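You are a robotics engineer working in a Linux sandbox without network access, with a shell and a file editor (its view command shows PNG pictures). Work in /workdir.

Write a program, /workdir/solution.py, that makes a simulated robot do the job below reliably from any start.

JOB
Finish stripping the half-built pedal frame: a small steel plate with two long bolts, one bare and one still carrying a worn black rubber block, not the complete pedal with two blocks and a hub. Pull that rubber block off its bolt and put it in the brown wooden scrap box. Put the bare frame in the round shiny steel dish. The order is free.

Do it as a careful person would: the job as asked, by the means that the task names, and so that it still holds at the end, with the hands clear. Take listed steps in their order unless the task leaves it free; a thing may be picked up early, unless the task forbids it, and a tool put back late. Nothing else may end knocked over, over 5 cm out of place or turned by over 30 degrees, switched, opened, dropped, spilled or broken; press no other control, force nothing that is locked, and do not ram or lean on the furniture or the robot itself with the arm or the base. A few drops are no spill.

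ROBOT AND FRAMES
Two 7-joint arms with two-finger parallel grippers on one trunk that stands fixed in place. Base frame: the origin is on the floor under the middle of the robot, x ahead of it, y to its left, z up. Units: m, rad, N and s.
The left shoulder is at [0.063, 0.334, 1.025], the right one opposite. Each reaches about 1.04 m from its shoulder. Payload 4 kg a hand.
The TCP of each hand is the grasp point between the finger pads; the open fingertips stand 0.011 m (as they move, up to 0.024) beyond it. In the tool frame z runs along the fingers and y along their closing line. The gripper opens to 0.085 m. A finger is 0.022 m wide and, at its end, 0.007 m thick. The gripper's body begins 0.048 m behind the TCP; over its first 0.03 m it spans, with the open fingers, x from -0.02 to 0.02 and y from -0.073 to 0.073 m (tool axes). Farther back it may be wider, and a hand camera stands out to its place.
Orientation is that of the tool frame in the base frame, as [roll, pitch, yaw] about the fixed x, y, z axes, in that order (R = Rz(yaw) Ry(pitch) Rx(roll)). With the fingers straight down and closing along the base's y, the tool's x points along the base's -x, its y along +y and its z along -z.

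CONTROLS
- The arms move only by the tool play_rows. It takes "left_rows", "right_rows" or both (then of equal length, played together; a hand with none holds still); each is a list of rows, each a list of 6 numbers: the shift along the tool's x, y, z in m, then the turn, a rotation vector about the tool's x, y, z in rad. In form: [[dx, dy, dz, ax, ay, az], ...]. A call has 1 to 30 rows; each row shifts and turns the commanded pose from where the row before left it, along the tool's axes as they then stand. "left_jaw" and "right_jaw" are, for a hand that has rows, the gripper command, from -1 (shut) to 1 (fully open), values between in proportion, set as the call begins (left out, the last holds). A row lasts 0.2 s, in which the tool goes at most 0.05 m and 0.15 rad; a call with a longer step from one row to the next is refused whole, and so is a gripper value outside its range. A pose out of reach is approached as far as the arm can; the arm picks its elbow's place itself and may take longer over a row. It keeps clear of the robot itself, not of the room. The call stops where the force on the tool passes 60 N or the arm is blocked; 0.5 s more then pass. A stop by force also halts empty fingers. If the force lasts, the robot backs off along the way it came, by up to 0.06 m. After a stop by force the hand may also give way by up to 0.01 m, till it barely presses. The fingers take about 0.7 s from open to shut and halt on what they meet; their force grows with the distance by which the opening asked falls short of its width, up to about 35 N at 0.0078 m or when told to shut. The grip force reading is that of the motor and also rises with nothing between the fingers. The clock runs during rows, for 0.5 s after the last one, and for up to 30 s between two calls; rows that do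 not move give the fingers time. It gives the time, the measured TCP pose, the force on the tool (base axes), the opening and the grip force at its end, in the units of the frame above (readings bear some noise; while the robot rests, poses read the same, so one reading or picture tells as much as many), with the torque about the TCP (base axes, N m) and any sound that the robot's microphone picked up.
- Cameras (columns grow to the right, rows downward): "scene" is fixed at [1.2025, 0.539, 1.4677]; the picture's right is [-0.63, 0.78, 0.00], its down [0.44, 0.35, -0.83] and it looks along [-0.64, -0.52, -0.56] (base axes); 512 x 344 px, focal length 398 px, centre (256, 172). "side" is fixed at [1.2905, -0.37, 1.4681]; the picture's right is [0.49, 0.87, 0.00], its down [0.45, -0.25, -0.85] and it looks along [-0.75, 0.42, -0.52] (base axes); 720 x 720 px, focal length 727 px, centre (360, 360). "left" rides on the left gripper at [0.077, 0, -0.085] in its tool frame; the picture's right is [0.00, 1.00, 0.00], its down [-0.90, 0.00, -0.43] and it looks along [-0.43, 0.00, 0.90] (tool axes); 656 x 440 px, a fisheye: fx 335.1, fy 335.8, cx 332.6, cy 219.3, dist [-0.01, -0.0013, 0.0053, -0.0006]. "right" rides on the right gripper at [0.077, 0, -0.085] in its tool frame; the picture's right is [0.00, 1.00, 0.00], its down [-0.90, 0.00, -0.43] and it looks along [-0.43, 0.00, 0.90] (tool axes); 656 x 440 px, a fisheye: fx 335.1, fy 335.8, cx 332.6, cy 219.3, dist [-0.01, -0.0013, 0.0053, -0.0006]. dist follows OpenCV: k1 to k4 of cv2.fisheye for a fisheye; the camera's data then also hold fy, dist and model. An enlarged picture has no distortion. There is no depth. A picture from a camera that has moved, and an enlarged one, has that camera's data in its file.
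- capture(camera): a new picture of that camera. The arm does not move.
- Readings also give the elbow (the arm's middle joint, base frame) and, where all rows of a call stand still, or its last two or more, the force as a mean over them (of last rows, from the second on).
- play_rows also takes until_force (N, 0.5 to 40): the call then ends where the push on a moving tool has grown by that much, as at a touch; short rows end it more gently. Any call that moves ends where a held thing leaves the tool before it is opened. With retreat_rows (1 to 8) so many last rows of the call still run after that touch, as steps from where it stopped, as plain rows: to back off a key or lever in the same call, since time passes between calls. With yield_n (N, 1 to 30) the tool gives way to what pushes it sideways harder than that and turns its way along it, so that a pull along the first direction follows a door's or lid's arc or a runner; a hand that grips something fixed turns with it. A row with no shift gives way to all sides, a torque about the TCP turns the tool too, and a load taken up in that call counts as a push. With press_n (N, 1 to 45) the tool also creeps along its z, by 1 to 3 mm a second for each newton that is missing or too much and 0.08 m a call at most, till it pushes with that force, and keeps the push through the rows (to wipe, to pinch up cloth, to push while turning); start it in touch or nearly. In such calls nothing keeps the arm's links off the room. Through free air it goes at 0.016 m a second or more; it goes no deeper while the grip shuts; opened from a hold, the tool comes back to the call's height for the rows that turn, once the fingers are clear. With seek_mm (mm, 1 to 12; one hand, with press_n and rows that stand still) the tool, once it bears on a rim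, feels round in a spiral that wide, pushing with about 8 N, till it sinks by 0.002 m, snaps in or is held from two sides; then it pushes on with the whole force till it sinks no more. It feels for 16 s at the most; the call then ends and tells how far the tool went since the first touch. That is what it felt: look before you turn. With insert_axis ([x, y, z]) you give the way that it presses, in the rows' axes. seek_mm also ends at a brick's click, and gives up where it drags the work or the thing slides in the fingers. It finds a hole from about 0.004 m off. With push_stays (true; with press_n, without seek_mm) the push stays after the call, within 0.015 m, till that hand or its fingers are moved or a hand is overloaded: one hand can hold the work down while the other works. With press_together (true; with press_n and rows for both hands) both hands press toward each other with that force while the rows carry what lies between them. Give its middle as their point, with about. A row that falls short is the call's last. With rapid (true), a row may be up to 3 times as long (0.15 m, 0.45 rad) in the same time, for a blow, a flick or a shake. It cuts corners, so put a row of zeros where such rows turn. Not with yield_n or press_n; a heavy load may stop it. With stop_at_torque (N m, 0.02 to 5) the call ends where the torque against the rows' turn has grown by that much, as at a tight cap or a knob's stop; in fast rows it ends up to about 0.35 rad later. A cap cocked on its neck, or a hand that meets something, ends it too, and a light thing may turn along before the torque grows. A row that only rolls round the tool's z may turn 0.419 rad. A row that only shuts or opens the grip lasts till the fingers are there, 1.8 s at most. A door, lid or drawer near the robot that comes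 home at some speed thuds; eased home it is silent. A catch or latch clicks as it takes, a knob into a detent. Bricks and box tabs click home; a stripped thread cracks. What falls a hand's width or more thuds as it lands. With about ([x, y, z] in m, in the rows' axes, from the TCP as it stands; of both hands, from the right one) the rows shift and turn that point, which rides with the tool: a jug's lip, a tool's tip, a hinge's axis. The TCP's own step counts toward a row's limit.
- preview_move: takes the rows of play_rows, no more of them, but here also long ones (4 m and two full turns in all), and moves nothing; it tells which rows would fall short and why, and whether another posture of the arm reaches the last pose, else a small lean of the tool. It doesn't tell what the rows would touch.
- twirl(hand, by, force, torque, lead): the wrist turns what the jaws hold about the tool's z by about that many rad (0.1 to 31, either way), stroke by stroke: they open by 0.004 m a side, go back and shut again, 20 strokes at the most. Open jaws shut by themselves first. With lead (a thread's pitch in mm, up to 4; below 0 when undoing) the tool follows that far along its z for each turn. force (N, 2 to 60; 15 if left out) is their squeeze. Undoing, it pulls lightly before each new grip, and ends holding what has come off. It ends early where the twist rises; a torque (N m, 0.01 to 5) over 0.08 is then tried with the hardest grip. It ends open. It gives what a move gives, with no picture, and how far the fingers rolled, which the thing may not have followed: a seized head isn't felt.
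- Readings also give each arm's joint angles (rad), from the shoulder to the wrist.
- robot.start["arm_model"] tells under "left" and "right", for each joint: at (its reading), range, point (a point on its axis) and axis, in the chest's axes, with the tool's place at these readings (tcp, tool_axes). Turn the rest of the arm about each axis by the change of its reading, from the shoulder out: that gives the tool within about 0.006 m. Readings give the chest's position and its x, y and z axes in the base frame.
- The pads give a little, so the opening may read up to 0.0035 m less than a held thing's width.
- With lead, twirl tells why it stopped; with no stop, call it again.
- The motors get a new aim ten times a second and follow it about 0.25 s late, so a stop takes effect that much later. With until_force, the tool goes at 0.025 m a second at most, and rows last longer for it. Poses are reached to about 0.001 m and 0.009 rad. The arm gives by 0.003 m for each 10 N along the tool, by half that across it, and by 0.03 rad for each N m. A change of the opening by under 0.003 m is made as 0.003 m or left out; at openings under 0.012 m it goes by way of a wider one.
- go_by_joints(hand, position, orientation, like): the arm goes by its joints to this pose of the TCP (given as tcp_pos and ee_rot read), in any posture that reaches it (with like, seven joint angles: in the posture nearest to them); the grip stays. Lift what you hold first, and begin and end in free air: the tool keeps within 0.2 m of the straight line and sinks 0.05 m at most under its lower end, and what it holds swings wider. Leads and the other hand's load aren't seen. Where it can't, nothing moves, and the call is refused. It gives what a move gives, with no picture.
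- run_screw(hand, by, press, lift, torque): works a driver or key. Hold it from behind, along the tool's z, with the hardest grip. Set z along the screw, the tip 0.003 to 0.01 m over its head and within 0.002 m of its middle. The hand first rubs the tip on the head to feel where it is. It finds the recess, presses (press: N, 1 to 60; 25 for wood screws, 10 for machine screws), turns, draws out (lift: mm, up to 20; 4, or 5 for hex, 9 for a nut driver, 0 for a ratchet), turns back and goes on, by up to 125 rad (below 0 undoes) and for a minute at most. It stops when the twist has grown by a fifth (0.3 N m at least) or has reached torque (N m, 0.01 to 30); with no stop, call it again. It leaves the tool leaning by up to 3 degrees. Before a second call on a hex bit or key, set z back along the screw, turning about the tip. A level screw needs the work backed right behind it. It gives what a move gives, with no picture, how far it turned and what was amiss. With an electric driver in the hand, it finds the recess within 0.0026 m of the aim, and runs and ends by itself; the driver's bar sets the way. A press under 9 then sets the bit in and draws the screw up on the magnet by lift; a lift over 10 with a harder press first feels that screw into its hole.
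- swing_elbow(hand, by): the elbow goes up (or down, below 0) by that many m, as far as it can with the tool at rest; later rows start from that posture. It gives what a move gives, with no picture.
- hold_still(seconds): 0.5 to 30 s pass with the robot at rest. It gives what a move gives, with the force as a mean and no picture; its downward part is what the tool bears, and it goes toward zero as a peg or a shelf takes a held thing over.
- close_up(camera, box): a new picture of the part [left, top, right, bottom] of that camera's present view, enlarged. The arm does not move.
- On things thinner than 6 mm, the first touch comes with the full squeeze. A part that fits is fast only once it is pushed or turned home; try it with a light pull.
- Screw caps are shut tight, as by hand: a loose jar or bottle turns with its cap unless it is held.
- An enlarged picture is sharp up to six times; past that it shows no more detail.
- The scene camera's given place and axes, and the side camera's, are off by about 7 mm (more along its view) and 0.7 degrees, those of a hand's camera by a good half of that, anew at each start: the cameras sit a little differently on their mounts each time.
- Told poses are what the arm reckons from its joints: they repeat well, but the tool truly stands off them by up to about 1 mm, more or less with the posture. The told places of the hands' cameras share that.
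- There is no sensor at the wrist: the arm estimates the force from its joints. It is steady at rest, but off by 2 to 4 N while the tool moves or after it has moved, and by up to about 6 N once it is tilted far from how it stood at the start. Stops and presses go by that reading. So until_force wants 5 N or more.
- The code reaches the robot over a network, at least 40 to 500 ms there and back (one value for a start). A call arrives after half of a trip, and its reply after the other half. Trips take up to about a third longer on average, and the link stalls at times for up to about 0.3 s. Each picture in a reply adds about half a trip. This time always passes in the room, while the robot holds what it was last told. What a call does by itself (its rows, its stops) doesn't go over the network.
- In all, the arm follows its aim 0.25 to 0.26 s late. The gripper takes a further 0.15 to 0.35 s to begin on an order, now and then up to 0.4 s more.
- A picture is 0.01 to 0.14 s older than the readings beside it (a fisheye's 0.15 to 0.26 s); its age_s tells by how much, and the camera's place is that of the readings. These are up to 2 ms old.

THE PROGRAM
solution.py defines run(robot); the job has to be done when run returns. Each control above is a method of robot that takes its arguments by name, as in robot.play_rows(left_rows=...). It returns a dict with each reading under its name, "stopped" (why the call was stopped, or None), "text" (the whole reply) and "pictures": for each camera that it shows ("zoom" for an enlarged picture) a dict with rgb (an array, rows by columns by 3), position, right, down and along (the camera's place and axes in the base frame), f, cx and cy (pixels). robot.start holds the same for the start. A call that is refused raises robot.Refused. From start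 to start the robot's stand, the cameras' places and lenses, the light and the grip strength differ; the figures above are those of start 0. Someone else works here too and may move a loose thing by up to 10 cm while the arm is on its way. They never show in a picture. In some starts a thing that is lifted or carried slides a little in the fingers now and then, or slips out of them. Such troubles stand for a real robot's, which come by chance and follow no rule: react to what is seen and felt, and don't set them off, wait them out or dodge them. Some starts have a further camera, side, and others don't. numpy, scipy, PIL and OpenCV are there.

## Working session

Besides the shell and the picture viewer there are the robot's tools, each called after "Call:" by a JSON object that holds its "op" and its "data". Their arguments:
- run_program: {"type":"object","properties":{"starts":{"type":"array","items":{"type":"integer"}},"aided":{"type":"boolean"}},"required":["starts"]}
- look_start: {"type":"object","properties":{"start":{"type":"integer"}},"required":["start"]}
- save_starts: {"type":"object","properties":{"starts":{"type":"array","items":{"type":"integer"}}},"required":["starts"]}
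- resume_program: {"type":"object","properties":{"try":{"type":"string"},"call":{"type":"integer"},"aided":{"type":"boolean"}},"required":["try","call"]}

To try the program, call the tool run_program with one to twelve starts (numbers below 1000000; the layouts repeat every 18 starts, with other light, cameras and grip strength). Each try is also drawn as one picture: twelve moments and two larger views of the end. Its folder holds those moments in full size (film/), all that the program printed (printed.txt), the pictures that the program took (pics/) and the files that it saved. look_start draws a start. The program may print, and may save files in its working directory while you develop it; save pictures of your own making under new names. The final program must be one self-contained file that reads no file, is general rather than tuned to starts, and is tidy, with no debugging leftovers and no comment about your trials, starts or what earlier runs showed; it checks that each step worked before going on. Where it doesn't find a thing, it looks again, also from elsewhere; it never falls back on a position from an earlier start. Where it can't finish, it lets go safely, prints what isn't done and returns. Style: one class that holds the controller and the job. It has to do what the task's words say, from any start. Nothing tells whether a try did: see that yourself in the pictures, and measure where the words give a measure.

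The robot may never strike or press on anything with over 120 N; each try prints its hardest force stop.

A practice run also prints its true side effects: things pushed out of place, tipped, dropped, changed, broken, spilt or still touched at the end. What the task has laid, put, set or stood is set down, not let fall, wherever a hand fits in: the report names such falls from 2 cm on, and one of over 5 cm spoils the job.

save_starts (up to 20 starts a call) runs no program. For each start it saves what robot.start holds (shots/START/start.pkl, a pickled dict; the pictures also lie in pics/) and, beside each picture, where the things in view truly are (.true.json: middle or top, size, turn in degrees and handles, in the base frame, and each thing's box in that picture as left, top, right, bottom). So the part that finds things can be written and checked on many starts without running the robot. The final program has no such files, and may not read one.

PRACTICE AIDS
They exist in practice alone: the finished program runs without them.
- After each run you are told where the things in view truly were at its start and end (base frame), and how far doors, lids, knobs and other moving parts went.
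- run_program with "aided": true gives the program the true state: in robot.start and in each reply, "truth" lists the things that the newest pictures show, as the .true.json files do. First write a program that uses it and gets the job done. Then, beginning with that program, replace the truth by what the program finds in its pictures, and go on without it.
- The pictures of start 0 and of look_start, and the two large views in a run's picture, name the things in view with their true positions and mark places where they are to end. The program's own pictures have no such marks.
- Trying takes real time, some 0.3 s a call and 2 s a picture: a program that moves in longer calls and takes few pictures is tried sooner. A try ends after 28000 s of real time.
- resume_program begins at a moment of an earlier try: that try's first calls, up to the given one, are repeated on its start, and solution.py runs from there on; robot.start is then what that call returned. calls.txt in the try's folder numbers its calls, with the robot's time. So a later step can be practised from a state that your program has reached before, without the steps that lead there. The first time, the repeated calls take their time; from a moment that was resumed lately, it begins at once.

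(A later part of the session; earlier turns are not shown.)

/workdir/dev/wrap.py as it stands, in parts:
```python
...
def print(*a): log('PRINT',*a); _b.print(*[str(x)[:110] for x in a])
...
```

```bash
cd /workdir && cat src/c_job.py
```

```text
    # ------------------------------------------------------------------ steps

    def approach(self, hand, key, grasp, opening):
        """Bring the open fingers round a thing, with a last look on the way.

        The grasp is a function that gives the tool's pose for a pose of the thing.
        """
        known = self.things[key]
        position, axes = grasp(known)
        self.rise(hand, 0.12)
        self.set_opening(hand, opening)
        self.travel(hand, position - 0.065 * axes[:, 2] + 0.015 * UP, axes)
        view = self.look(hand)
        seen = self.refine(known.name, known.place, known.yaw, [view], 0.004, share=0.45)
        if seen.score < 0.75 * GOOD_FIT[known.name] or np.linalg.norm(seen.place - known.place) > 0.006:
            raise Setback(f"the {known.name} is not where it was")
        self.things[key] = self.refine(known.name, known.place, known.yaw, known.views + [view], 0.003)
        position, axes = grasp(self.things[key])
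        self.go(hand, position - 0.04 * axes[:, 2], axes)
        self.go(hand, position, axes, step=0.005, until_force=12)

    def grasp_fits(self, hand, key, pose, opening):
        """Whether a grasp, the way in to it and the way up from it are all free and in reach."""
        position, axes = pose
        return all(self.fits(hand, position + by, axes, opening, spare=[key])
                   for by in (0, -0.04 * axes[:, 2], 0.12 * UP))

    def bolt_grasp(self, frame, slant):
        """The pose that grips the bare bolt with the fingertips just over the plate."""
        azimuth = frame.yaw - slant
        corner = frame.place - BOLT_OFFSET * heading(frame.yaw) + 0.005 * heading(azimuth) + 0.007 * UP
        return corner_pose(corner, aim(azimuth, rad(40)), 2 * BOLT_RADIUS)

    @staticmethod
    def block_grasp(foot, azimuth):
        """The pose that grips an upright block near its top."""
        axes = aim(azimuth, rad(25))
        return foot + 0.059 * UP - 0.008 * axes[:, 2], axes

    def seated_block_grasp(self, frame):
        return self.block_grasp(block_foot(frame), frame.yaw + np.pi)

    @staticmethod
    def swung(frame, angle):
        """The frame turned on the table about its bare bolt."""
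        place = frame.place + BOLT_OFFSET * (heading(frame.yaw + angle) - heading(frame.yaw))
        return SimpleNamespace(name=frame.name, place=place, yaw=wrap(frame.yaw + angle), views=[])

    def plan_strip(self):
        """The right hand's slant to the plate, and the turn of the frame that lets the left hand at it."""
        frame = self.things["block"]
        for swing, slant in product(rad(sorted(range(-120, 121, 15), key=abs)), rad([45, 0, -45])):
            turned = self.swung(frame, swing)
            if self.grasp_fits("right", "block", self.bolt_grasp(frame, slant), 0.024) \
                    and self.grasp_fits("right", "block", self.bolt_grasp(turned, slant), 0.024) \
                    and self.grasp_fits("left", "block", self.seated_block_grasp(turned), 0.047):
                return slant, swing
        raise Setback("the hands cannot both get at the frame")

    def hold_frame_down(self):
        """Grip the bare bolt with the right hand and turn the frame so that the left can reach it."""
        slant, swing = self.plan_strip()
        self.approach("right", "block", lambda frame: self.bolt_grasp(frame, slant), 0.024)
        self.grip("right", "bolt")
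        frame = self.things["block"]
        for angle in np.linspace(0, swing, 1 + round(abs(swing) / rad(15)))[1:]:
            self.go("right", *self.bolt_grasp(self.swung(frame, angle), slant))
        frame = self.swung(frame, swing)
        self.things["block"] = self.refine(frame.name, frame.place, frame.yaw, [self.look("right")], 0.004)

    def pull_block_off(self):
        """Pull the block up along its bolt with the left hand, till it is well clear of the tip.

        The pull grows step by step till the block leaves its seat; meanwhile the right hand
        pushes down by as much as it is lifted, so that the frame stays on the table.
        """
        self.approach("left", "block", self.seated_block_grasp, 0.047)
        self.grip("left", "block", upright=True)
        frame = self.things["block"]
        self.things["frame"] = SimpleNamespace(name="upright frame", place=frame.place, yaw=frame.yaw)
        start, on_plate = self.position("left"), self.position("right")[2] - 0.005
        pulled = pushed = 0.0
        try:
            while self.position("left")[2] < start[2] + 0.02:
                if pulled > 0.08:
                    raise Setback("the block does not come off")
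                push = max(self.position("right")[2] - on_plate, 0)
                pulled, pushed = pulled + 0.005, pushed + push
                self.nudge(2, left=0.005, right=-push)
            self.nudge(12, left=0.127 - pulled)
        except Setback:
            if "left" in self.held:
                self.put_block_back(start, pulled)
            raise
        finally:
            self.nudge(3, right=max(pushed - 0.005, 0))
        del self.things["block"]
        self.shift("left", -0.06 * heading(azimuth_of(self.axes("left"))), step=0.02)

    def put_block_back(self, start, pulled):
        """Slacken the left hand's pull and let the block go on its seat, unless it is off the bolt."""
        self.nudge(4, left=min(self.position("left")[2] - start[2] - pulled, 0))
        self.move("left", start, step=0.003, until_force=8)
        if self.position("left")[2] < start[2] + 0.06:
            self.release("left", 0.047)
        else:
            self.shift("left", 0.03 * UP)

    def let_go_of_bolt(self):
        """Press the frame onto the table and free it little by little, as it topples easily."""
        self.touch_down("right", 0.04)
        self.release("right", 0.009)
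        self.shift("right", 0.01 * UP, step=0.004)
        self.set_opening("right", 0.024)
        self.back_off("right")

    def hand_over(self):
        """Pass the upright block to the right hand, which takes it crosswise so that it can lay it flat."""
        near = self.position("left")
        middle = np.array([np.clip(near[0], 0.6, 0.72), 0.0, self.table + 0.165])
        giving, taking = aim(-np.pi / 2, rad(25)), aim(np.pi / 2, 0)
        self.rise("right", 0.12)
        self.set_opening("right", 0.052)
        self.travel("right", middle + [-0.02, -0.15, 0.02], aim(rad(70), rad(25)))
        self.go("right", middle - 0.09 * taking[:, 2], taking)
        self.travel("left", middle + 0.032 * UP - 0.008 * giving[:, 2], giving)
        self.go("right", middle - 0.006 * taking[:, 2], taking, step=0.005, until_force=12)
        self.grip("right", "block", upright=False, pitch=np.pi / 2, offset=np.array([0.014, 0, -0.017]))
        self.release("left", 0.05)
        self.back_off("left")
        self.take_pose("left", PARK_POSE)

    def low_grasp(self, thing, twist, pitch):
        """The pose, just over the table, that grips the frame's plate or the lying block."""
        azimuth = thing.yaw + twist
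        anchor = thing.place + turn(thing.yaw * UP) @ self.shapes[thing.name].anchor
        lead = 0.001
        if thing.name.startswith("lying"):
            lead = (anchor[2] - thing.place[2] - PAD_HALF * np.cos(pitch)) / np.tan(pitch) - PAD_HALF * np.sin(pitch)
        corner = np.r_[anchor[:2], thing.place[2] + 0.006] + lead * heading(azimuth)
        return corner_pose(corner, aim(azimuth, pitch), PLATE_WIDTH)

    def plan_pick(self, key, container):
        """A hand, twist and pitch with which a thing can be both taken and put in the container."""
        thing = self.things[key]
        hands = ("right", "left") if container == "box" else ("left", "right")
        pitches = (85, 70, 58, 48) if thing.name.startswith("lying") else (42, 34)
        askew = (0, 20, -20) if key == "block" else (0,)
        for error, hand, pitch, half_turn in product(rad(askew), hands, rad(pitches), (0, np.pi)):
            position, axes = pose = self.low_grasp(thing, error + half_turn, pitch)
            offset = (thing.place + 0.006 * UP - position) @ turn(azimuth_of(axes) * UP)
            if self.grasp_fits(hand, key, pose, 0.045) and self.plan_place(hand, container, pitch, offset):
                return hand, error + half_turn, pitch
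        raise Setback(f"no hand can get at the {thing.name}")

    def pick(self, key, container):
        """Take the bare frame by its plate, or the lying block, up from the table."""
        hand, twist, pitch = self.plan_pick(key, container)
        name = self.things[key].name
        part = "block" if key == "block" else "plate faces" if name == "lying frame" else "plate edges"
        opening = 0.052 if key == "block" else 0.04
        self.take_pose(OTHER[hand], PARK_POSE)
        self.approach(hand, key, lambda thing: self.low_grasp(thing, twist, pitch), opening)
        self.touch_down(hand, 0.014)
        growth = (fingertip(np.mean(GRIP_WIDTHS[part])) - fingertip(opening)) * np.sin(pitch)
        if growth > 0.002:
            self.shift(hand, growth * UP)
        offset = (self.things[key].place - self.position(hand)) @ turn(azimuth_of(self.axes(hand)) * UP)
        self.grip(hand, part, upright=False, pitch=pitch, offset=offset)

    def pick_upright_block(self):
        """Take a block that stands on its end with the left hand, ready to be handed over."""
        block = self.things["block"]
        for twist in sorted(np.arange(4) * np.pi / 2, key=lambda a: abs(wrap(block.yaw + a + rad(60)))):
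            if self.grasp_fits("left", "block", self.block_grasp(block.place, block.yaw + twist), 0.052):
                self.take_pose("right", PARK_POSE)
                self.approach("left", "block", lambda thing: self.block_grasp(thing.place, thing.yaw + twist), 0.052)
                self.grip("left", "block", upright=True)
                return
        raise Setback("the left hand cannot get at the standing block")

    def plan_place(self, hand, container, pitch, offset):
        """The tool's pose that sets a held thing on the container's floor, near its middle, or None.

        The offset leads from the TCP to the point under the thing, in level axes that turn with the hand.
        """
        thing = self.things[container]
        spread, floor, margin = ((0.045, 0.015), BOX_FLOOR, 0.012) if container == "box" \
            else ((0.006, 0.006), DISH_FLOOR, 0.006)
        spots = sorted(lattice(*((-s, s) for s in spread), count=5), key=np.linalg.norm)
        now = azimuth_of(self.axes(hand))
        azimuths = sorted(thing.yaw + rad(np.arange(0, 360, 15)), key=lambda a: abs(wrap(a - now)))
        for azimuth, spot in product(azimuths, spots):
            axes = aim(azimuth, pitch)
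            position = thing.place + turn(thing.yaw * UP) @ np.r_[spot, floor] - turn(azimuth * UP) @ offset
            if all(self.fits(hand, position + lift * UP, axes, spare=("block", "frame"), margin=margin)
                   for lift in (0.15, 0, 0.03)):
                return position, axes
        return None

    def put_in(self, hand, key, container):
        """Carry what a hand holds over the container, lower it till it rests, and let go.

        Gives the point at which it was set down.
        """
        grip = self.held[hand]
        clearance, feel = (BOX_HEIGHT + 0.06, 0.07) if container == "box" else (DISH_HEIGHT + 0.022, 0.012)
        height = clearance - grip.offset[2]
        for _ in range(4):
            pose = self.plan_place(hand, container, grip.pitch, grip.offset)
            if not pose:
                raise Setback(f"the {hand} hand cannot reach into the {container}")
            position, axes = pose
            above = np.r_[position[:2], self.table + height]
            self.travel(hand, above, aim(azimuth_of(axes), min(grip.pitch, VIEW_PITCH)), height)
            if self.container_stands(hand, container):
                break
        else:
            raise Setback(f"the {container} does not stay in its place")
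        self.things.pop(key, None)
        self.go(hand, above, axes)
        self.go(hand, position + feel * UP, axes, step=0.005, until_force=12)
        self.touch_down(hand, feel + 0.01)
        spot = self.position(hand) + turn(azimuth_of(axes) * UP) @ grip.offset
        self.release(hand, max(self.opening(hand) + 0.014, 0.02))
        if container == "dish":
            self.back_off(hand)
        self.rise(hand, TRAVEL_HEIGHT)
        return spot

    def lay_block_in_box(self, hand):
        """Put the block in the box, and make sure that the box was round it when it was let go."""
        spot = self.put_in(hand, "block", "box")
        self.travel(hand, self.position(hand), aim(azimuth_of(self.axes(hand)), VIEW_PITCH))
        self.container_stands(hand, "box")
        if not self.inside("box", spot):
            raise Setback("the block was set down outside the box")
        del self.to_do["block"]

    def stand_frame_in_dish(self, hand):
        self.put_in(hand, "frame", "dish")
        if not self.frame_is_in_dish():
            raise Setback("the frame is not to be seen in the dish")
        del self.to_do["frame"]

    def frame_is_in_dish(self):
        """Look into the dish from two sides for the bare frame."""
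        dish = self.things["dish"]
        views = self.close_views("left", dish.place)
        dish = self.search("dish", dish.place, (0.13, 0.13), views)[0]
        if dish.score > GOOD_FIT["dish"]:
            self.things["dish"] = dish
        fits = [self.search(name, self.things["dish"].place + DISH_FLOOR * UP, (0.045, 0.045), views)[0]
                for name in FRAMES]
        return any(thing.score > 0.85 * GOOD_FIT[thing.name] for thing in fits)

    # ------------------------------------------------------------------ the job

    def get_bearings(self):
        """Find the table, calibrate the cameras, and find the box, the dish and the pedal frame."""
        if not self.postures:
            self.first_views = [self.make_view(hand, self.robot.start["pictures"][hand]) for hand in SIDE]
            self.roll_cameras_up()
        self.table = min(self.robot.start[f"{hand}_tcp_pos"][2] for hand in SIDE) - SURVEY_POSES[0][2]
        for hand in SIDE:
            self.take_pose(hand, SURVEY_POSES[0])
        self.first_views += [self.look(hand) for hand in SIDE]
        self.find_table(self.first_views)
        views = self.survey()
        for _ in range(2):
            self.calibrate(self.first_views + views)
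        self.find_container("box", views)
        self.find_container("dish", views)
        self.things["block"] = self.search_workspace("loaded frame", views)[0]
        self.first_views = views

    def fetch_block(self):
        block = self.locate("block", "right", BLOCKS)
        if not block:
            raise Setback("the rubber block was not found")
        if block.name == "loaded frame":
            self.things.pop("frame", None)
            self.hold_frame_down()
            self.pull_block_off()
        elif block.name == "upright block":
            self.pick_upright_block()
        else:
            self.pick("block", "box")

    def fetch_frame(self):
        if self.locate("frame", "left", FRAMES):
            self.pick("frame", "dish")
        elif self.frame_is_in_dish():
            del self.to_do["frame"]
        else:
            raise Setback("the bare frame was not found")

    def next_step(self):
        """Do what comes next, going by what the hands hold and what is still to do."""
        hand, grip = next(iter(self.held.items()), (None, None))
        if "dish" not in self.things:
            self.get_bearings()
        elif "right" in self.held and self.held["right"].part == "bolt":
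            self.let_go_of_bolt()
        elif grip and grip.upright:
            self.hand_over()
        elif grip and grip.part == "block":
            self.lay_block_in_box(hand)
        elif grip:
            self.stand_frame_in_dish(hand)
        elif "block" in self.to_do:
            self.fetch_block()
        else:
            self.fetch_frame()

    def clear_empty_hands(self):
        """After a setback, take the hands that hold nothing away from the things."""
        for hand in SIDE:
            if hand not in self.held and self.position(hand)[2] < self.table + TRAVEL_HEIGHT + 0.02:
                if not self.inside("box", self.position(hand)):
                    self.back_off(hand)
                self.rise(hand, TRAVEL_HEIGHT)

    def wind_up(self):
        """Set down whatever is still held, and take both hands out of the way."""
        for hand in sorted(self.held, reverse=True):
            if self.held[hand].part == "bolt":
                self.let_go_of_bolt()
            else:
                self.touch_down(hand, self.position(hand)[2] - self.table)
                self.release(hand, self.opening(hand) + 0.015)
            self.clear_empty_hands()
        for hand in SIDE:
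            self.take_pose(hand, PARK_POSE)

    def run(self):
        setbacks, steps = 0, [self.next_step]
        while self.to_do and setbacks < MAX_SETBACKS:
            try:
                steps[-1]()
                steps = [self.next_step]
            except (Setback, self.robot.Refused) as setback:
                print(f"Setback: {setback}")
                setbacks += 1
                steps = [self.clear_empty_hands]
        try:
            self.wind_up()
        except (Setback, self.robot.Refused) as setback:
            print(f"Setback while clearing the hands: {setback}")
        print("Not done: " + "; ".join(self.to_do.values()) + "." if self.to_do
              else "Done: the block is in the scrap box and the frame is in the dish.")


def run(robot):
    PedalJob(robot).run()
```

```bash
cd /workdir && cat dev/base.py && echo ------- && cat dev/e11.py && echo ------- && cat dev/e12.py && echo ------ && cat dev/wrap.py
```

```text
import numpy as np, cv2
from scipy.spatial.transform import Rotation as Rot
np.set_printoptions(precision=4,suppress=True,linewidth=200)
D=np.radians
def aim(az,pitch):
    z=np.array([np.cos(pitch)*np.cos(az),np.cos(pitch)*np.sin(az),-np.sin(pitch)])
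    y=np.array([np.sin(az),-np.cos(az),0.])
    return np.column_stack([np.cross(y,z),y,z])
class B:
    def __init__(s,robot):
        s.robot=robot; s.r=dict(robot.start); s.truth={}; s.upd(robot.start)
    def upd(s,r):
        s.r.update(r)
        if r.get('pictures'): s.note(r)
        for t in r.get('truth',[]):
            if t['name']!='rubber block' or t['centre'][0]<0.98: s.truth[t['name']]=t
        return r
    def note(s,r):
        import json
        open('truth.jsonl','a').write(json.dumps({'t':s.r['time_s'],'cams':list(r['pictures']),'truth':r.get('truth'),'r':{k:v for k,v in s.r.items() if k[:4] in('left','righ') and 'allow' not in k}})+'\n')
    def cap(s,h):
        s.upd(s.robot.capture(camera=h))
    def pose(s,h):
        return np.array(s.r[h+'_tcp_pos']),Rot.from_euler('xyz',s.r[h+'_ee_rot']).as_matrix()
    def rows(s,h,p1,R1,v=0.035,w=0.12):
        p0,R0=s.pose(h); p1=np.array(p1,float); R1=R0 if R1 is None else R1
        rv=Rot.from_matrix(R0.T@R1).as_rotvec()
        n=max(1,int(np.ceil(max(np.linalg.norm(p1-p0)/v,np.linalg.norm(rv)/w))))
        return [list(map(float,np.r_[(R0@Rot.from_rotvec(rv*i/n).as_matrix()).T@(p1-p0)/n,rv/n])) for i in range(n)]
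    def move(s,h,p1,R1=None,v=0.035,w=0.12,tag='',**kw):
        rows=s.rows(h,p1,R1,v,w)
        for i in range(0,len(rows),30):
            r=s.upd(s.robot.play_rows(**{h+'_rows':rows[i:i+30]},**kw))
            if r['stopped']: break
        e=np.linalg.norm(s.pose(h)[0]-p1)
        if r['stopped'] or e>0.008 or tag: s.log(tag or 'move',h)
        if e>0.02 and not r['stopped']: raise RuntimeError('short '+r['text'][:200])
        return r
    def jaw(s,h,w):
        r=s.upd(s.robot.play_rows(**{h+'_rows':[[0]*6]*1,h+'_jaw':float(np.clip(w/0.085*2-1,-1,1))})); return r
    def log(s,tag,h=None):
        for k in ([h] if h else ['left','right']):
            print(f"{s.r['time_s']:.1f} {tag} {k} p",s.r[k+'_tcp_pos'],'F',s.r[k+'_contact_force'],'w',s.r[k+'_gripper_width'],s.r[k+'_grip_force'],(s.r['stopped'] or '')[:60])
    def zoom(s,cam,c,half):
        p=s.robot.start['pictures'][cam]; d=np.array(c)-p['position']; z=d@p['along']
        u=p['cx']+p['f']*d@p['right']/z; v=p['cy']+p['f']*d@p['down']/z; k=half*p['f']/z
        H,W=p['rgb'].shape[:2]
        r=s.robot.close_up(camera=cam,box=[int(max(0,u-k)),int(max(0,v-k)),int(min(W,u+k)),int(min(H,v+k))])
        for t in r.get('truth',[]):
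            if t['name']!='rubber block' or t['centre'][0]<0.98: s.truth[t['name']]=t
        s.tr()
    def tr(s):
        print('     ',*[(s.truth[n]['centre'],s.truth[n]['yaw'],s.truth[n]['tilt']) for n in ('pedal frame','rubber block')])
_LOG=open('log.txt','w')
def print(*a):
    _LOG.write(' '.join(map(str,a))+'\n'); _LOG.flush()
-------
UP=np.array([0,0,1.])
def hd(a): return np.array([np.cos(a),np.sin(a),0.])
def turn(v): return Rot.from_rotvec(v).as_matrix()
def run(robot):
    b=B(robot)
    rows={}
    for h in('left','right'):
        arm=robot.start['arm_model'][h]; way=-np.sign(arm['at'][-1]*(np.array(arm['axis'][-1])@b.pose(h)[1][:,2])); rows[h+'_rows']=[[0,0,0,0,0,float(way)*np.pi/8]]*8
    b.upd(robot.play_rows(**rows))
    def st(t):
        print(f"{b.r['time_s']:.0f}",t,*[f"| {h[0]} {b.pose(h)[0]} F{b.r[h+'_contact_force']} w{b.r[h+'_gripper_width']} ez{b.r[h+'_elbow'][2]:.2f}" for h in('left','right')],(b.r['stopped'] or '')[:70])
    def see(h): b.cap(h); b.tr()
    def elbow(h):
        t,e=b.r['time_s'],b.r[h+'_elbow']; p=b.pose(h)[0]; b.upd(robot.swing_elbow(hand=h,by=0.3)); print('   elbow',h,e,b.r[h+'_elbow'],f"{b.r['time_s']-t:.1f}s",b.r[h+'_joint angles'],(b.pose(h)[0]-p)*1000,b.r['stopped'])
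    c=np.array(b.truth['pedal frame']['centre']); c[2]=0.8
    box=c+[0.015,-0.35,0]; dish=c+[0.005,0.25,0]
    b.move('left',[0.52,0.4,1.1],aim(D(-20),D(50))); elbow('left'); elbow('left')
    p=D(20); R=aim(0,p); g=c+[0,0.023,0.055]-0.010*R[:,2]
    b.move('right',g-0.07*R[:,2]+[0,0,0.1],R,right_jaw=0.0); elbow('right')
    b.move('right',g-0.07*R[:,2]+[0,0,0.01],R); see('right')
    b.move('right',g-0.04*R[:,2],R); b.move('right',g,R,v=0.005); b.jaw('right',0); st('grip'); see('right')
    g,R=b.pose('right'); F=turn(np.pi/2*UP); A=R.T@F; o=R.T@(c-g)
    b.move('right',g+[0,0,0.12],R,v=0.02); see('right')
    az=D(80); Q=aim(az,0)@turn([0,0,-np.pi/2]); m=c+[-0.025,0,0.19]
    b.move('right',m,Q); elbow('right'); st('turned'); see('right'); print(b.r['right_joint angles'])
    m,Q=b.pose('right'); F=Q@A; c2=m+Q@o; print('frame pred',c2+F[:,2]*0.003)
    L=np.column_stack([-F[:,0],F[:,2],F[:,1]]); t=c2+0.003*F[:,2]-0.013*L[:,2]-0.0045*F[:,0]
    b.move('left',t-0.12*L[:,2]+[0,0,0.03],L,left_jaw=-0.3); elbow('left'); see('left')
    b.move('left',t-0.06*L[:,2],L); see('left'); b.zoom('scene',c2,0.12)
    b.move('left',t,L,v=0.005,until_force=12); st('in'); b.jaw('left',0); st('shut'); see('left'); b.zoom('scene',c2,0.12); print(b.r['left_joint angles'])
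    ax=F[:,2]
    def step(d,n=2):
        b.upd(robot.play_rows(left_rows=[list(map(float,np.r_[-L.T@ax*d/2/n,0,0,0]))]*n,right_rows=[list(map(float,np.r_[Q.T@ax*d/2/n,0,0,0]))]*n))
    s0=(b.pose('right')[0]-b.pose('left')[0])@ax; tot=0
    for i in range(14):
        step(0.006); tot+=0.006; s=(b.pose('right')[0]-b.pose('left')[0])@ax-s0; st(f'pull {tot:.3f} {s:.4f}')
        if s>0.02 or b.r['stopped']: break
    see('left')
    step(0.115-tot,10); st('off'); see('left'); see('right'); b.zoom('scene',c2,0.15)
    # frame to the dish
    Ld=aim(D(-90),D(90)); td=dish+[0.04,0,0.014+0.024]
    b.move('left',b.pose('left')[0]+[0,0.1,0],L)
    b.move('left',td+[0,0,0.07],aim(D(-90),D(55))); elbow('left'); see('left')
    b.move('left',td+[0,0,0.07],Ld); see('left')
    b.move('left',td+[0,0,0.015],Ld,v=0.01); b.move('left',td-[0,0,0.01],Ld,v=0.0012,until_force=6); st('down'); see('left')
    b.jaw('left',0.014); see('left'); b.move('left',td+[0,0,0.1],Ld,v=0.01); see('left')
    Rb=aim(D(90),D(100)); tb=np.r_[box[:2],0.8]
    b.move('right',tb+[0,0,0.19],aim(D(90),D(55))); elbow('right'); see('right'); b.move('right',tb+[0,0,0.19],Rb); st('above')
    b.move('right',tb+[0,0,0.11],Rb,v=0.01); b.move('right',tb+[0,0,0.03],Rb,v=0.0012,until_force=6); st('down'); see('right')
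    b.jaw('right',0.04); b.move('right',tb+[0,0,0.19],Rb,v=0.02); see('right')
    b.move('left',td+[0,0.1,0.13],aim(D(-70),D(45))); see('left'); b.upd(robot.hold_still(seconds=3)); see('left')
-------
UP=np.array([0,0,1.])
def run(robot):
    # both hands hold the frame; push them together (plate against block) to see how much force the arms can make
    b=B(robot); L=b.pose('left')[1]; Q=b.pose('right')[1]; ax=L[:,1]
    def st(t): print(f"{b.r['time_s']:.0f}",t,*[f"| {h[0]} {b.pose(h)[0]} F{b.r[h+'_contact_force']} w{b.r[h+'_gripper_width']}" for h in('left','right')],(b.r['stopped'] or '')[:70])
    def step(d,n=2):
        b.upd(robot.play_rows(left_rows=[list(map(float,np.r_[-L.T@ax*d/2/n,0,0,0]))]*n,right_rows=[list(map(float,np.r_[Q.T@ax*d/2/n,0,0,0]))]*n))
    st('start')
    for i in range(8):
        step(-0.006); st(i)
        if b.r['stopped']: break
    if not b.r['stopped']: step(0.048,6)
    st('back'); b.jaw('left',0.03); b.move('left',b.pose('left')[0]-0.15*L[:,2],L)
    b.jaw('right',0.05)
    for i in range(4):
        b.upd(robot.hold_still(seconds=1)); b.zoom('scene',[0.7,0.05,0.8],0.2)
    print(b.truth['pedal frame'],b.truth['rubber block'])
------


# ---- dev wrapper
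import json as _json, builtins as _b, traceback as _tb
np.set_printoptions(precision=4,suppress=True,linewidth=200)
_LOG=open('log.txt','w')
def log(*a): _LOG.write(' '.join(map(str,a))+'\n'); _LOG.flush()
def print(*a): log('PRINT',*a); _b.print(*[str(x)[:110] for x in a])
class Dev(PedalJob):
    def __init__(s,robot):
        super().__init__(robot); s.truth={}; s.n=0; s.note(robot.start)
    def note(s,r):
        for t in r.get('truth') or []:
            if t['name']!='rubber block' or t['centre'][0]<0.98: s.truth[t['name']]=t
        if r.get('pictures'):
            open('truth.jsonl','a').write(_json.dumps({'t':s.readings['time_s'],'cams':list(r['pictures']),'truth':r.get('truth'),'r':{k:v for k,v in s.readings.items() if k[:4] in('left','righ') and 'allow' not in k}})+'\n')
    def call(s,control,**a):
        r=super().call(control,**a); s.n+=1; s.note(r)
        if r.get('stopped') and 'as much as was asked' not in r['stopped']: log(s.n,'STOP',r['stopped'])
        if control=='go_by_joints': log(s.n,'JOINTS',a)
        return r
    def tr(s):
        return ' '.join(f"{n[:5]}{s.truth[n]['centre']} {s.truth[n]['yaw']:.0f}/{s.truth[n]['tilt']}" for n in ('pedal frame','rubber block') if n in s.truth)
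def _fmt(v):
    if isinstance(v,SimpleNamespace): return f"<{v.name} {v.place} {np.degrees(v.yaw):.0f} s={getattr(v,'score',0):.2f}>"
    return str(v)[:60]
def _trace(name,show=None):
    f=getattr(PedalJob,name)
    def g(s,*a,**k):
        try: out=f(s,*a,**k)
        except Setback as e: log(s.n,name,'RAISED',e); raise
        log(s.n,f"{s.readings['time_s']:.0f}s",name,*[x for x in a if isinstance(x,str)],'->',_fmt(out),show(s,*a) if show else '')
        return out
    setattr(Dev,name,g)
_trace('get_bearings',lambda s:f"{s.table:.4f} "+' '.join(_fmt(t) for t in s.things.values()))
_trace('inspect',lambda s,*a:s.tr()); _trace('find_anywhere'); _trace('plan_strip'); _trace('plan_pick')
_trace('approach',lambda s,h,k,*a:_fmt(s.things[k])+s.tr())
_trace('grip',lambda s,h,*a:f"w={s.opening(h)} F={s.readings[h+'_grip_force']}")
_trace('touch_down',lambda s,h,*a:f"{s.position(h)} F={s.readings[h+'_contact_force']}")
_trace('container_stands',lambda s,h,n:_fmt(s.things[n])+s.tr())
_trace('frame_is_in_dish',lambda s:s.tr()); _trace('pull_block_off'); _trace('hand_over')
_trace('nudge',lambda s,*a:f"L={s.position('left')} {s.readings['left_contact_force']} {s.opening('left')} R={s.position('right')} {s.readings['right_contact_force']} {s.opening('right')}")
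def run(robot):
    try: Dev(robot).run()
    except Exception: log(_tb.format_exc()); raise
```

Call:
{"op": "resume_program", "data": {"try": "022_start12", "call": 25, "aided": true}}

```text
start 12: the program crashed; ended at 70 s after 13 calls; force stops 0; side effects: pedal block was dropped, not set down; rubber block was let fall 12 cm into its place; picture: runs/023_start12/film.png
truly, at the start (base frame, m): rubber block middle [0.715, 0.073, 0.845], turned -90.0 degrees; wooden box top [0.73, -0.3, 0.81], turned -90.0 degrees; pedal frame middle [0.715, 0.05, 0.803], turned -90.0 degrees; parts dish top [0.72, 0.3, 0.814], turned -90.0 degrees; old clamp middle [0.666, -0.226, 0.822], turned -100.0 degrees; old link plate middle [0.671, -0.267, 0.827], turned -70.0 degrees; old race middle [0.675, -0.298, 0.816], turned -86.0 degrees; worn rubber block middle [0.713, -0.259, 0.822], turned 26.0 degrees; old clamp middle [0.728, -0.267, 0.842], turned -86.0 degrees; old clamp middle [0.673, -0.344, 0.817], turned -78.0 degrees; old link plate middle [0.722, -0.305, 0.835], turned -68.0 degrees; old race middle [0.73, -0.222, 0.816], turned -94.0 degrees; wooden box middle [0.73, -0.3, 0.85], turned -90.0 degrees; old link plate middle [0.669, -0.378, 0.821], turned -101.0 degrees; old race middle [0.722, -0.342, 0.816], turned -102.0 degrees
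truly, at the end (base frame, m): rubber block middle [0.627, 0.058, 0.811], turned 29.0 degrees; wooden box top [0.73, -0.3, 0.81], turned -90.0 degrees; pedal frame middle [0.669, 0.062, 0.834], turned -174.0 degrees; parts dish top [0.72, 0.3, 0.814], turned -90.0 degrees; steel parts dish middle [0.72, 0.3, 0.821], turned -90.0 degrees; pedal end plate middle [0.88, 0.02, 0.801], turned -70.0 degrees; centre punch middle [0.88, -0.081, 0.804], turned -108.0 degrees; pedal barrel middle [0.946, 0.01, 0.808], turned 30.0 degrees; bearing cup middle [0.951, 0.043, 0.806], turned -90.0 degrees; old clamp middle [0.666, -0.226, 0.822], turned -100.0 degrees; old race middle [0.73, -0.222, 0.816], turned -94.0 degrees; open spanner middle [0.93, -0.128, 0.804], turned -113.0 degrees; worn rubber block middle [0.713, -0.259, 0.822], turned 26.0 degrees; old clamp middle [0.728, -0.267, 0.842], turned -86.0 degrees; old link plate middle [0.671, -0.267, 0.827], turned -70.0 degrees; bearing cone middle [0.99, -0.023, 0.803], turned -90.0 degrees
Traceback (most recent call last):
  File "solution.py", line 72, in run
    b.upd(robot.hold_still(seconds=1)); b.zoom('scene',[0.7,0.05,0.8],0.2)
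                                        ~~~~~~^^^^^^^^^^^^^^^^^^^^^^^^^^^^
  File "solution.py", line 45, in zoom
    p=s.robot.start['pictures'][cam]; d=np.array(c)-p['position']; z=d@p['along']
      ~~~~~~~~~~~~~~~~~~~~~~~~~^^^^^
KeyError: 'scene'
```

```bash
cd /workdir && cat runs/023_start12/log.txt; cat runs/022_start12/log.txt | head -60; ls runs/023_start12 runs/023_start12/film
```

```text
53 start | l [0.7406 0.0822 1.0171] F[-0.5, 1.7, 0.5] w0.002 | r [0.6901 0.0508 0.9905] F[6.9, 1.5, 2.2] w0.0219 
54 0 | l [0.7407 0.084  1.0172] F[4.2, 1.0, 0.5] w0.002 | r [0.6906 0.0523 0.9904] F[1.5, 0.8, 0.5] w0.0219 
55 1 | l [0.7408 0.0863 1.0177] F[11.7, 1.5, 0.2] w0.002 | r [0.691  0.0542 0.9906] F[-5.9, -1.0, 0.5] w0.0219 
56 2 | l [0.7406 0.0878 1.0177] F[17.2, 1.6, 0.5] w0.002 | r [0.6915 0.0553 0.9907] F[-11.0, -0.2, 0.3] w0.0219 
57 3 | l [0.7411 0.0896 1.0179] F[22.8, 3.2, 0.5] w0.002 | r [0.6923 0.0566 0.9904] F[-17.8, -2.2, 0.7] w0.0219 
58 4 | l [0.7419 0.0911 1.0174] F[25.7, 4.6, 1.3] w0.002 | r [0.6934 0.0581 0.9897] F[-21.0, -2.3, 0.6] w0.0219 
59 5 | l [0.7428 0.0917 1.0155] F[26.8, 5.7, 2.8] w0.002 | r [0.6946 0.0584 0.9879] F[-21.1, -2.3, -1.6] w0.0219 
60 6 | l [0.7443 0.0931 1.0135] F[27.1, 6.3, 3.2] w0.002 | r [0.6963 0.0591 0.9859] F[-21.9, -1.7, -0.6] w0.0219 
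61 7 | l [0.7448 0.0936 1.0106] F[27.8, 6.7, 3.9] w0.002 | r [0.6972 0.0592 0.9832] F[-21.4, -1.9, -0.8] w0.0219 
63 back | l [0.7399 0.0825 1.0174] F[-2.4, 2.4, 0.9] w0.002 | r [0.6899 0.0507 0.9906] F[7.8, 1.0, 1.9] w0.0219 
   elbow left [0.0311, 0.5172, 1.4011] [0.042, 0.4119, 1.4369] 2.2s [1.22, -0.215, 1.51, 1.92, -0.333, 0.71, 0.895] [-0.3  0.4  0.9] None
   elbow left [0.042, 0.4119, 1.4369] [0.0539, 0.3759, 1.4429] 1.3s [1.18, -0.122, 1.566, 1.92, -0.508, 0.763, 1.058] [0.1 0.  0. ] None
   elbow right [0.0492, 0.061, 1.181] [0.092, 0.0169, 1.2599] 5.4s [1.501, 0.965, 0.962, 1.688, 1.445, 0.281, -2.454] [ 0.3 -0.4 -0.1] None
      ([0.715, 0.05, 0.803], -90.0, 0) ([0.715, 0.073, 0.845], -90.0, 0)
25 grip | l [0.5208 0.4001 1.1001] F[0.0, 0.9, -0.1] w0.0852 ez1.44 | r [0.7059 0.0729 0.8579] F[5.2, 2.2, 1.2] w0.0219 ez1.18 
      ([0.715, 0.05, 0.803], -90.0, 0) ([0.715, 0.073, 0.845], -90.0, 0)
      ([0.715, 0.05, 0.923], -90.0, 0) ([0.715, 0.073, 0.965], -90.0, 0)
   elbow right [0.3838, -0.0961, 0.8921] [0.4092, -0.159, 1.1859] 4.0s [0.473, 1.168, 0.686, 1.342, 0.901, -1.761, 0.661] [ 0.9 -0.6  0.3] None
39 turned | l [0.5208 0.4001 1.1001] F[0.0, 0.9, -0.4] w0.0852 ez1.44 | r [0.6903 0.0504 0.9907] F[5.9, 3.1, 1.6] w0.0219 ez1.19 
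      ([0.743, 0.069, 1.014], 26.0, 90) ([0.702, 0.061, 0.991], 25.0, 90)
[0.473, 1.168, 0.686, 1.342, 0.901, -1.761, 0.661]
frame pred [0.7429 0.0691 1.0133]
   elbow left [0.371, 0.61, 1.0731] [0.408, 0.462, 1.2222] 3.4s [2.73, -1.086, 2.934, 1.107, -1.347, 1.58, 2.168] [-0.2  0.1  0.4] None
      ([0.743, 0.069, 1.014], 21.0, 90) ([0.701, 0.062, 0.991], 21.0, 90)
      ([0.743, 0.069, 1.014], 21.0, 90) ([0.701, 0.062, 0.991], 21.0, 90)
      ([0.743, 0.069, 1.014], 22.0, 90) ([0.701, 0.062, 0.991], 21.0, 90)
51 in | l [0.7405 0.0822 1.017 ] F[-0.1, 2.0, 0.3] w0.0299 ez1.17 | r [0.69   0.0508 0.9905] F[6.4, 1.6, 2.4] w0.0219 ez1.19 
53 shut | l [0.7405 0.0824 1.0169] F[-0.5, 1.7, 0.5] w0.002 ez1.17 | r [0.6901 0.0509 0.9905] F[6.9, 1.5, 2.2] w0.0219 ez1.19 
      ([0.743, 0.069, 1.013], 24.0, 90) ([0.701, 0.062, 0.991], 23.0, 90)
      ([0.743, 0.069, 1.013], 24.0, 90) ([0.701, 0.062, 0.991], 23.0, 90)
[2.737, -1.218, 2.484, 1.114, -1.093, 1.182, 2.159]
54 pull 0.006 0.0003 | l [0.7402 0.0802 1.0167] F[-6.2, 0.9, 0.3] w0.002 ez1.17 | r [0.6894 0.0492 0.9901] F[12.4, 2.8, 1.6] w0.0219 ez1.19 
56 pull 0.012 0.0007 | l [0.7403 0.0784 1.0162] F[-11.5, -0.7, 0.9] w0.002 ez1.17 | r [0.6891 0.0476 0.9903] F[18.0, 3.3, 0.6] w0.0219 ez1.19 
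57 pull 0.018 0.0012 | l [0.7405 0.077  1.0162] F[-17.9, -0.9, 0.6] w0.002 ez1.17 | r [0.6887 0.0464 0.9904] F[24.5, 5.4, 1.6] w0.0219 ez1.19 
58 pull 0.024 0.0248 | l [0.7532 0.0853 1.0177] F[-0.7, 1.4, -0.7] w0.002 ez1.16 | r [0.6786 0.0485 0.9912] F[7.1, 1.9, 2.3] w0.0219 ez1.19 
      ([0.755, 0.072, 1.014], 42.0, 90) ([0.69, 0.059, 0.991], 17.0, 90)
61 off | l [0.7966 0.0921 1.0166] F[-2.1, 1.8, 0.4] w0.002 ez1.13 | r [0.6336 0.0415 0.9911] F[7.3, 4.2, 2.9] w0.0219 ez1.22 
      ([0.799, 0.079, 1.013], 48.0, 90) ([0.645, 0.052, 0.991], 17.0, 90)
      ([0.799, 0.079, 1.013], 47.0, 90) ([0.645, 0.053, 0.991], 17.0, 90)
      ([0.799, 0.079, 1.013], 47.0, 90) ([0.645, 0.053, 0.991], 16.0, 90)
   elbow left [0.448, 0.438, 1.147] [0.45, 0.426, 1.1521] 1.7s [2.855, -1.269, 2.8, 0.295, -0.283, 1.696, 1.71] [-0.1  0.1 -0.6] None
      ([0.76, 0.295, 0.894], -90.0, 90) ([0.645, 0.053, 0.991], 18.0, 90)
      ([0.759, 0.303, 0.893], -90.0, 90) ([0.645, 0.053, 0.991], 18.0, 90)
75.3 move left p [0.7606, 0.2995, 0.841] F [1.1, 0.5, 3.0] w 0.002 33.0 stopped in row 16 (left hand): the force on the tool changed
75 down | l [0.7606 0.2995 0.841 ] F[1.1, 0.5, 3.0] w0.002 ez1.17 | r [0.6337 0.0415 0.991 ] F[6.9, 4.1, 3.3] w0.0219 ez1.22 stopped in row 16 (left hand): the force on the tool changed by as muc
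      ([0.76, 0.303, 0.826], -90.0, 90) ([0.645, 0.053, 0.991], 18.0, 90)
      ([0.76, 0.303, 0.826], -90.0, 96) ([0.645, 0.053, 0.991], 18.0, 90)
      ([0.76, 0.303, 0.826], -90.0, 96) ([0.645, 0.053, 0.991], 19.0, 90)
   elbow right [0.4408, -0.3579, 1.2] [0.4321, -0.3788, 1.216] 1.7s [-0.113, 1.093, 0.557, 0.435, 2.054, -1.843, -1.346] [-0.4 -1.1  0.2] None
      ([0.76, 0.303, 0.826], -90.0, 96) ([0.73, -0.301, 0.975], 0.0, 35)
88 above | l [0.7581 0.3009 0.9371] F[-0.3, 0.3, -0.1] w0.0139 ez1.16 | r [ 0.7296 -0.2988  0.9906] F[0.6, 1.4, 1.6] w0.0219 ez1.22 
100.1 move right p [0.7298, -0.301, 0.868] F [1.3, 0.7, 3.9] w 0.0219 39.5 stopped in row 10 (right hand): the force on the tool change
100 down | l [0.758  0.3009 0.9372] F[-0.3, 0.3, 0.0] w0.0139 ez1.16 | r [ 0.7298 -0.301   0.868 ] F[1.3, 0.7, 3.9] w0.0219 ez1.20 stopped in row 10 (right hand): the force on the tool changed by as mu
      ([0.76, 0.303, 0.826], -90.0, 96) ([0.73, -0.312, 0.857], 0.0, 80)
      ([0.76, 0.303, 0.826], -90.0, 96) ([0.723, -0.314, 0.849], -15.0, 61)
      ([0.76, 0.303, 0.826], -90.0, 96) ([0.723, -0.314, 0.849], -15.0, 61)
      ([0.76, 0.303, 0.826], -90.0, 96) ([0.723, -0.314, 0.849], -15.0, 61)
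runs/023_start12:
calls.txt
film
film.png
log.txt
printed.txt
solution.py

runs/023_start12/film:
00_0s.png
01_6s.png
02_12s.png
03_18s.png
04_23s.png
05_35s.png
06_48s.png
07_53s.png
08_58s.png
09_63s.png
10_70s.png
11_70s.png
```

View /workdir/runs/023_start12/film.png

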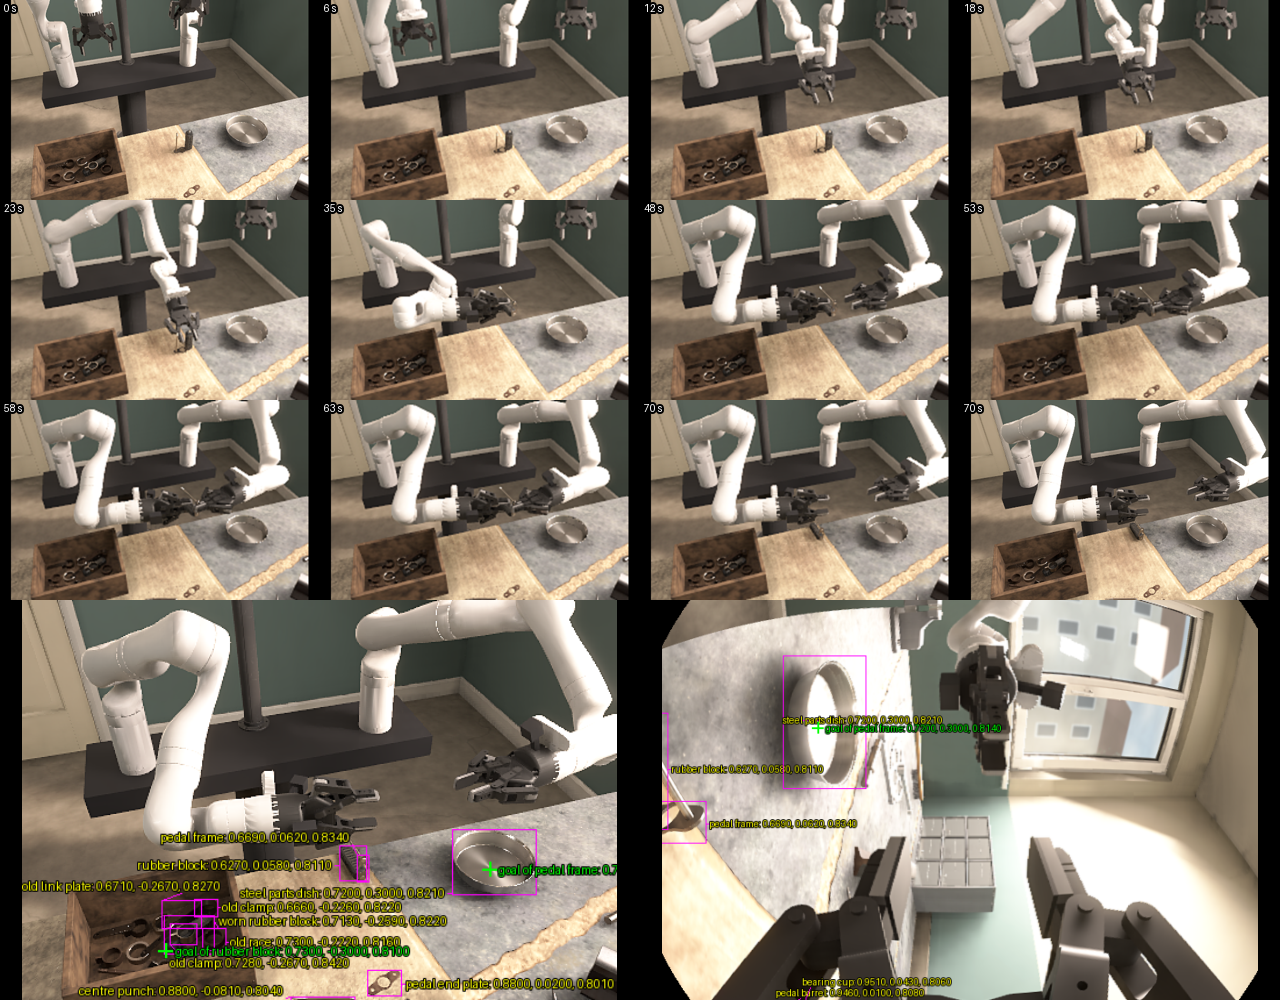

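```bash
cd /workdir && cat runs/022_start14/log.txt | grep -E "pull|shut|^\[" | cut -c1-200; python - <<'E'
import pickle,numpy as np
np.set_printoptions(precision=3,suppress=True,linewidth=200)
s=pickle.load(open('shots/12/start.pkl','rb'))
for h in('left','right'):
    m=s['arm_model'][h]
    for k,v in m.items(): print(h,k,np.array(v).tolist())
print(s['chest position'],s['chest axes'])
E
cat runs/023_start12/calls.txt | tail -20 | cut -c1-200
```

```text
[0.496, 1.185, 0.733, 1.356, 0.852, -1.789, 0.654]
57 shut | l [0.7407 0.0814 1.0177] F[3.1, -0.9, 0.2] w0.0019 ez1.18 | r [0.6901 0.0499 0.9899] F[3.1, 1.2, 4.5] w0.0218 ez1.18 
[2.728, -1.211, 2.459, 1.121, -1.056, 1.152, 2.143]
60 pull 0.006 0.0007 | l [0.741  0.0798 1.0177] F[-1.2, -0.7, -0.3] w0.0019 ez1.18 | r [0.6897 0.0485 0.9899] F[9.3, 2.3, 4.6] w0.0218 ez1.18 
61 pull 0.012 0.0010 | l [0.7406 0.0777 1.0174] F[-7.6, -1.5, 0.4] w0.0019 ez1.17 | r [0.6889 0.0468 0.9898] F[14.8, 3.0, 4.7] w0.0218 ez1.18 
63 pull 0.018 0.0191 | l [0.7503 0.0833 1.0177] F[4.7, -0.8, 0.8] w0.0019 ez1.17 | r [0.6809 0.0482 0.9901] F[2.7, 1.0, 4.2] w0.0218 ez1.18 
64 pull 0.024 0.0238 | l [0.7526 0.0834 1.0181] F[4.8, -0.4, -0.2] w0.0019 ez1.17 | r [0.6785 0.048  0.9892] F[3.3, 0.7, 4.0] w0.0218 ez1.18 
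left at [0.00419, 0.25901, -0.56688, 1.29224, 0.13683, 1.62944, 2.59461]
left range [[-3.05433, 3.05433], [-2.19911, 2.19911], [-3.05433, 3.05433], [0.03491, 2.53073], [-3.05433, 3.05433], [-2.04204, 2.04204], [-3.05433, 3.05433]]
left point [[0.06, 0.33, -0.1284], [0.06, 0.3354, 0.0], [0.1139, 0.3415, 0.2034], [0.1645, 0.3359, 0.4076], [0.3388, 0.2222, 0.4206], [0.429, 0.167, 0.4267], [0.4287, 0.1667, 0.2593]]
left axis [[0.0, 0.0, -1.0], [0.0041, 1.0, 0.0], [0.2561, -0.0011, 0.9667], [0.5226, 0.8414, -0.1375], [0.8523, -0.5198, 0.0581], [0.5208, 0.8537, -0.0013], [-0.0011, -0.0009, -1.0]]
left slides [False, False, False, False, False, False, False]
left tcp [0.4285, 0.1666, 0.1172]
left tool_axes [[-1.0, 0.0007, 0.0011], [0.0007, 1.0, -0.0009], [-0.0011, -0.0009, -1.0]]
right at [-0.29688, 0.33126, -0.97337, 1.46381, 0.27314, 1.48842, 2.46842]
right range [[-3.05433, 3.05433], [-2.19911, 2.19911], [-3.05433, 3.05433], [0.03491, 2.53073], [-3.05433, 3.05433], [-2.04204, 2.04204], [-3.05433, 3.05433]]
right point [[0.06, -0.33, -0.1284], [0.0584, -0.3351, 0.0], [0.122, -0.3613, 0.1989], [0.1837, -0.3764, 0.3996], [0.3425, -0.242, 0.3844], [0.4249, -0.1761, 0.3759], [0.425, -0.1758, 0.2084]]
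right axis [[0.0, 0.0, 1.0], [0.2926, 0.9562, 0.0], [-0.311, 0.0952, -0.9456], [-0.5831, 0.7666, 0.2689], [-0.7795, -0.6212, 0.0809], [-0.6233, 0.782, 0.0], [-0.0011, -0.0008, 1.0]]
right slides [False, False, False, False, False, False, False]
right tcp [0.4251, -0.1757, 0.0664]
right tool_axes [[-1.0, 0.0003, -0.0011], [0.0003, 1.0, 0.0009], [0.0011, 0.0008, -1.0]]
[0.0, -0.0001, 1.0248] [[1.0, -0.0002, 0.0], [0.0002, 1.0, 0.0], [0.0, 0.0, 1.0]]
19 46.0 s swing_elbow
20 46.2 s capture
21 47.5 s play_rows
22 47.7 s capture
23 47.9 s close_up
24 51.3 s play_rows
25 52.8 s play_rows
26 53.9 s play_rows
27 54.9 s play_rows
28 56.0 s play_rows
29 57.1 s play_rows
30 58.1 s play_rows
31 59.2 s play_rows
32 60.3 s play_rows
33 61.4 s play_rows
34 63.4 s play_rows
35 64.7 s play_rows
36 66.4 s play_rows
37 67.8 s play_rows
38 69.5 s hold_still
```

```bash
cd /workdir && cat > dev/kin.py <<'E'
import pickle,numpy as np
from scipy.spatial.transform import Rotation as Rot
from scipy.optimize import least_squares
np.set_printoptions(precision=2,suppress=True,linewidth=200)
S=pickle.load(open('/workdir/shots/12/start.pkl','rb'))
D=np.radians
def aim(az,pitch):
    z=np.array([np.cos(pitch)*np.cos(az),np.cos(pitch)*np.sin(az),-np.sin(pitch)])
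    y=np.array([np.sin(az),-np.cos(az),0.])
    return np.column_stack([np.cross(y,z),y,z])
def turn(v): return Rot.from_rotvec(v).as_matrix()
def fk(h,q):
    m=S['arm_model'][h]; P=np.array(m['point']); A=np.array(m['axis']); t=np.array(m['tcp']); T=np.array(m['tool_axes']).T
    P=P.copy();A=A.copy()
    for i in range(7):
        R=turn(A[i]/np.linalg.norm(A[i])*(q[i]-m['at'][i])); p=P[i].copy()
        P[i+1:]=(P[i+1:]-p)@R.T+p; A[i+1:]=A[i+1:]@R.T; t=R@(t-p)+p; T=R@T
    o=np.array([0,0,1.0248]); return P+o,A,t+o,T
def torques(h,q,F):
    P,A,t,T=fk(h,q)
    z=T[:,2]
    bodies=[(1,1.16,(P[1]+P[2])/2),(2,1.16,(P[2]+P[3])/2),(3,0.93,P[3]+0.55*(P[4]-P[3])),(4,0.68,P[4]+0.6*(P[5]-P[4])),(5,0.68,P[5]+0.06*z),(6,0.5,P[5]+0.135*z),(6,1.1,t-0.09*z)]
    g=np.zeros(7); f=np.zeros(7)
    for i in range(7):
        for j,m,c in bodies:
            if j>=i: g[i]+=A[i]@np.cross(c-P[i],[0,0,-9.81*m])
        f[i]=A[i]@np.cross(t-P[i],F)
    return g,f
def ik(h,p,R,q0,elbow=None):
    def r(q):
        P,A,t,T=fk(h,q); e=[(t-p)*100,Rot.from_matrix(T.T@R).as_rotvec()*10,(q-q0)*0.01]
        if elbow is not None: e.append([(P[3][2]-elbow)*1])
        return np.concatenate(e)
    rg=np.array(S['arm_model'][h]['range'])
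    o=least_squares(r,np.clip(q0,rg[:,0]+1e-3,rg[:,1]-1e-3),bounds=rg.T); return o.x,np.abs(o.fun[:6]).max()
if __name__=='__main__':
    ql=np.array([2.737,-1.218,2.484,1.114,-1.093,1.182,2.159]); qr=np.array([0.473,1.168,0.686,1.342,0.901,-1.761,0.661])
    u=np.array([np.cos(D(10)),np.sin(D(10)),0])
    for h,q,s in(('left',ql,1),('right',qr,-1)):
        P,A,t,T=fk(h,q); print(h,t,P[3])
        g,f=torques(h,q,28*u*s); print('g',g,'\nf(push)',f,'\npush',g+f,'\npull',g-f)
E
python dev/kin.py
```

```text
left [0.74 0.08 1.02] [0.43 0.47 1.17]
g [  0.   -25.19   8.6    6.39   2.64  -1.91   0.  ] 
f(push) [-10.13   0.19   3.35 -10.57  -4.48  -7.19  -0.  ] 
push [-10.13 -25.    11.94  -4.18  -1.84  -9.11  -0.  ] 
pull [ 10.13 -25.38   5.25  16.96   7.11   5.28   0.  ]
right [0.69 0.05 0.99] [ 0.41 -0.16  1.19]
g [ 0.   26.34 -2.73  6.28  2.65  2.11 -0.  ] 
f(push) [ 7.43  0.91 -3.29  1.86  4.95 -6.42 -0.  ] 
push [ 7.43 27.25 -6.02  8.14  7.6  -4.3  -0.  ] 
pull [-7.43 25.44  0.56  4.42 -2.29  8.53  0.  ]
```

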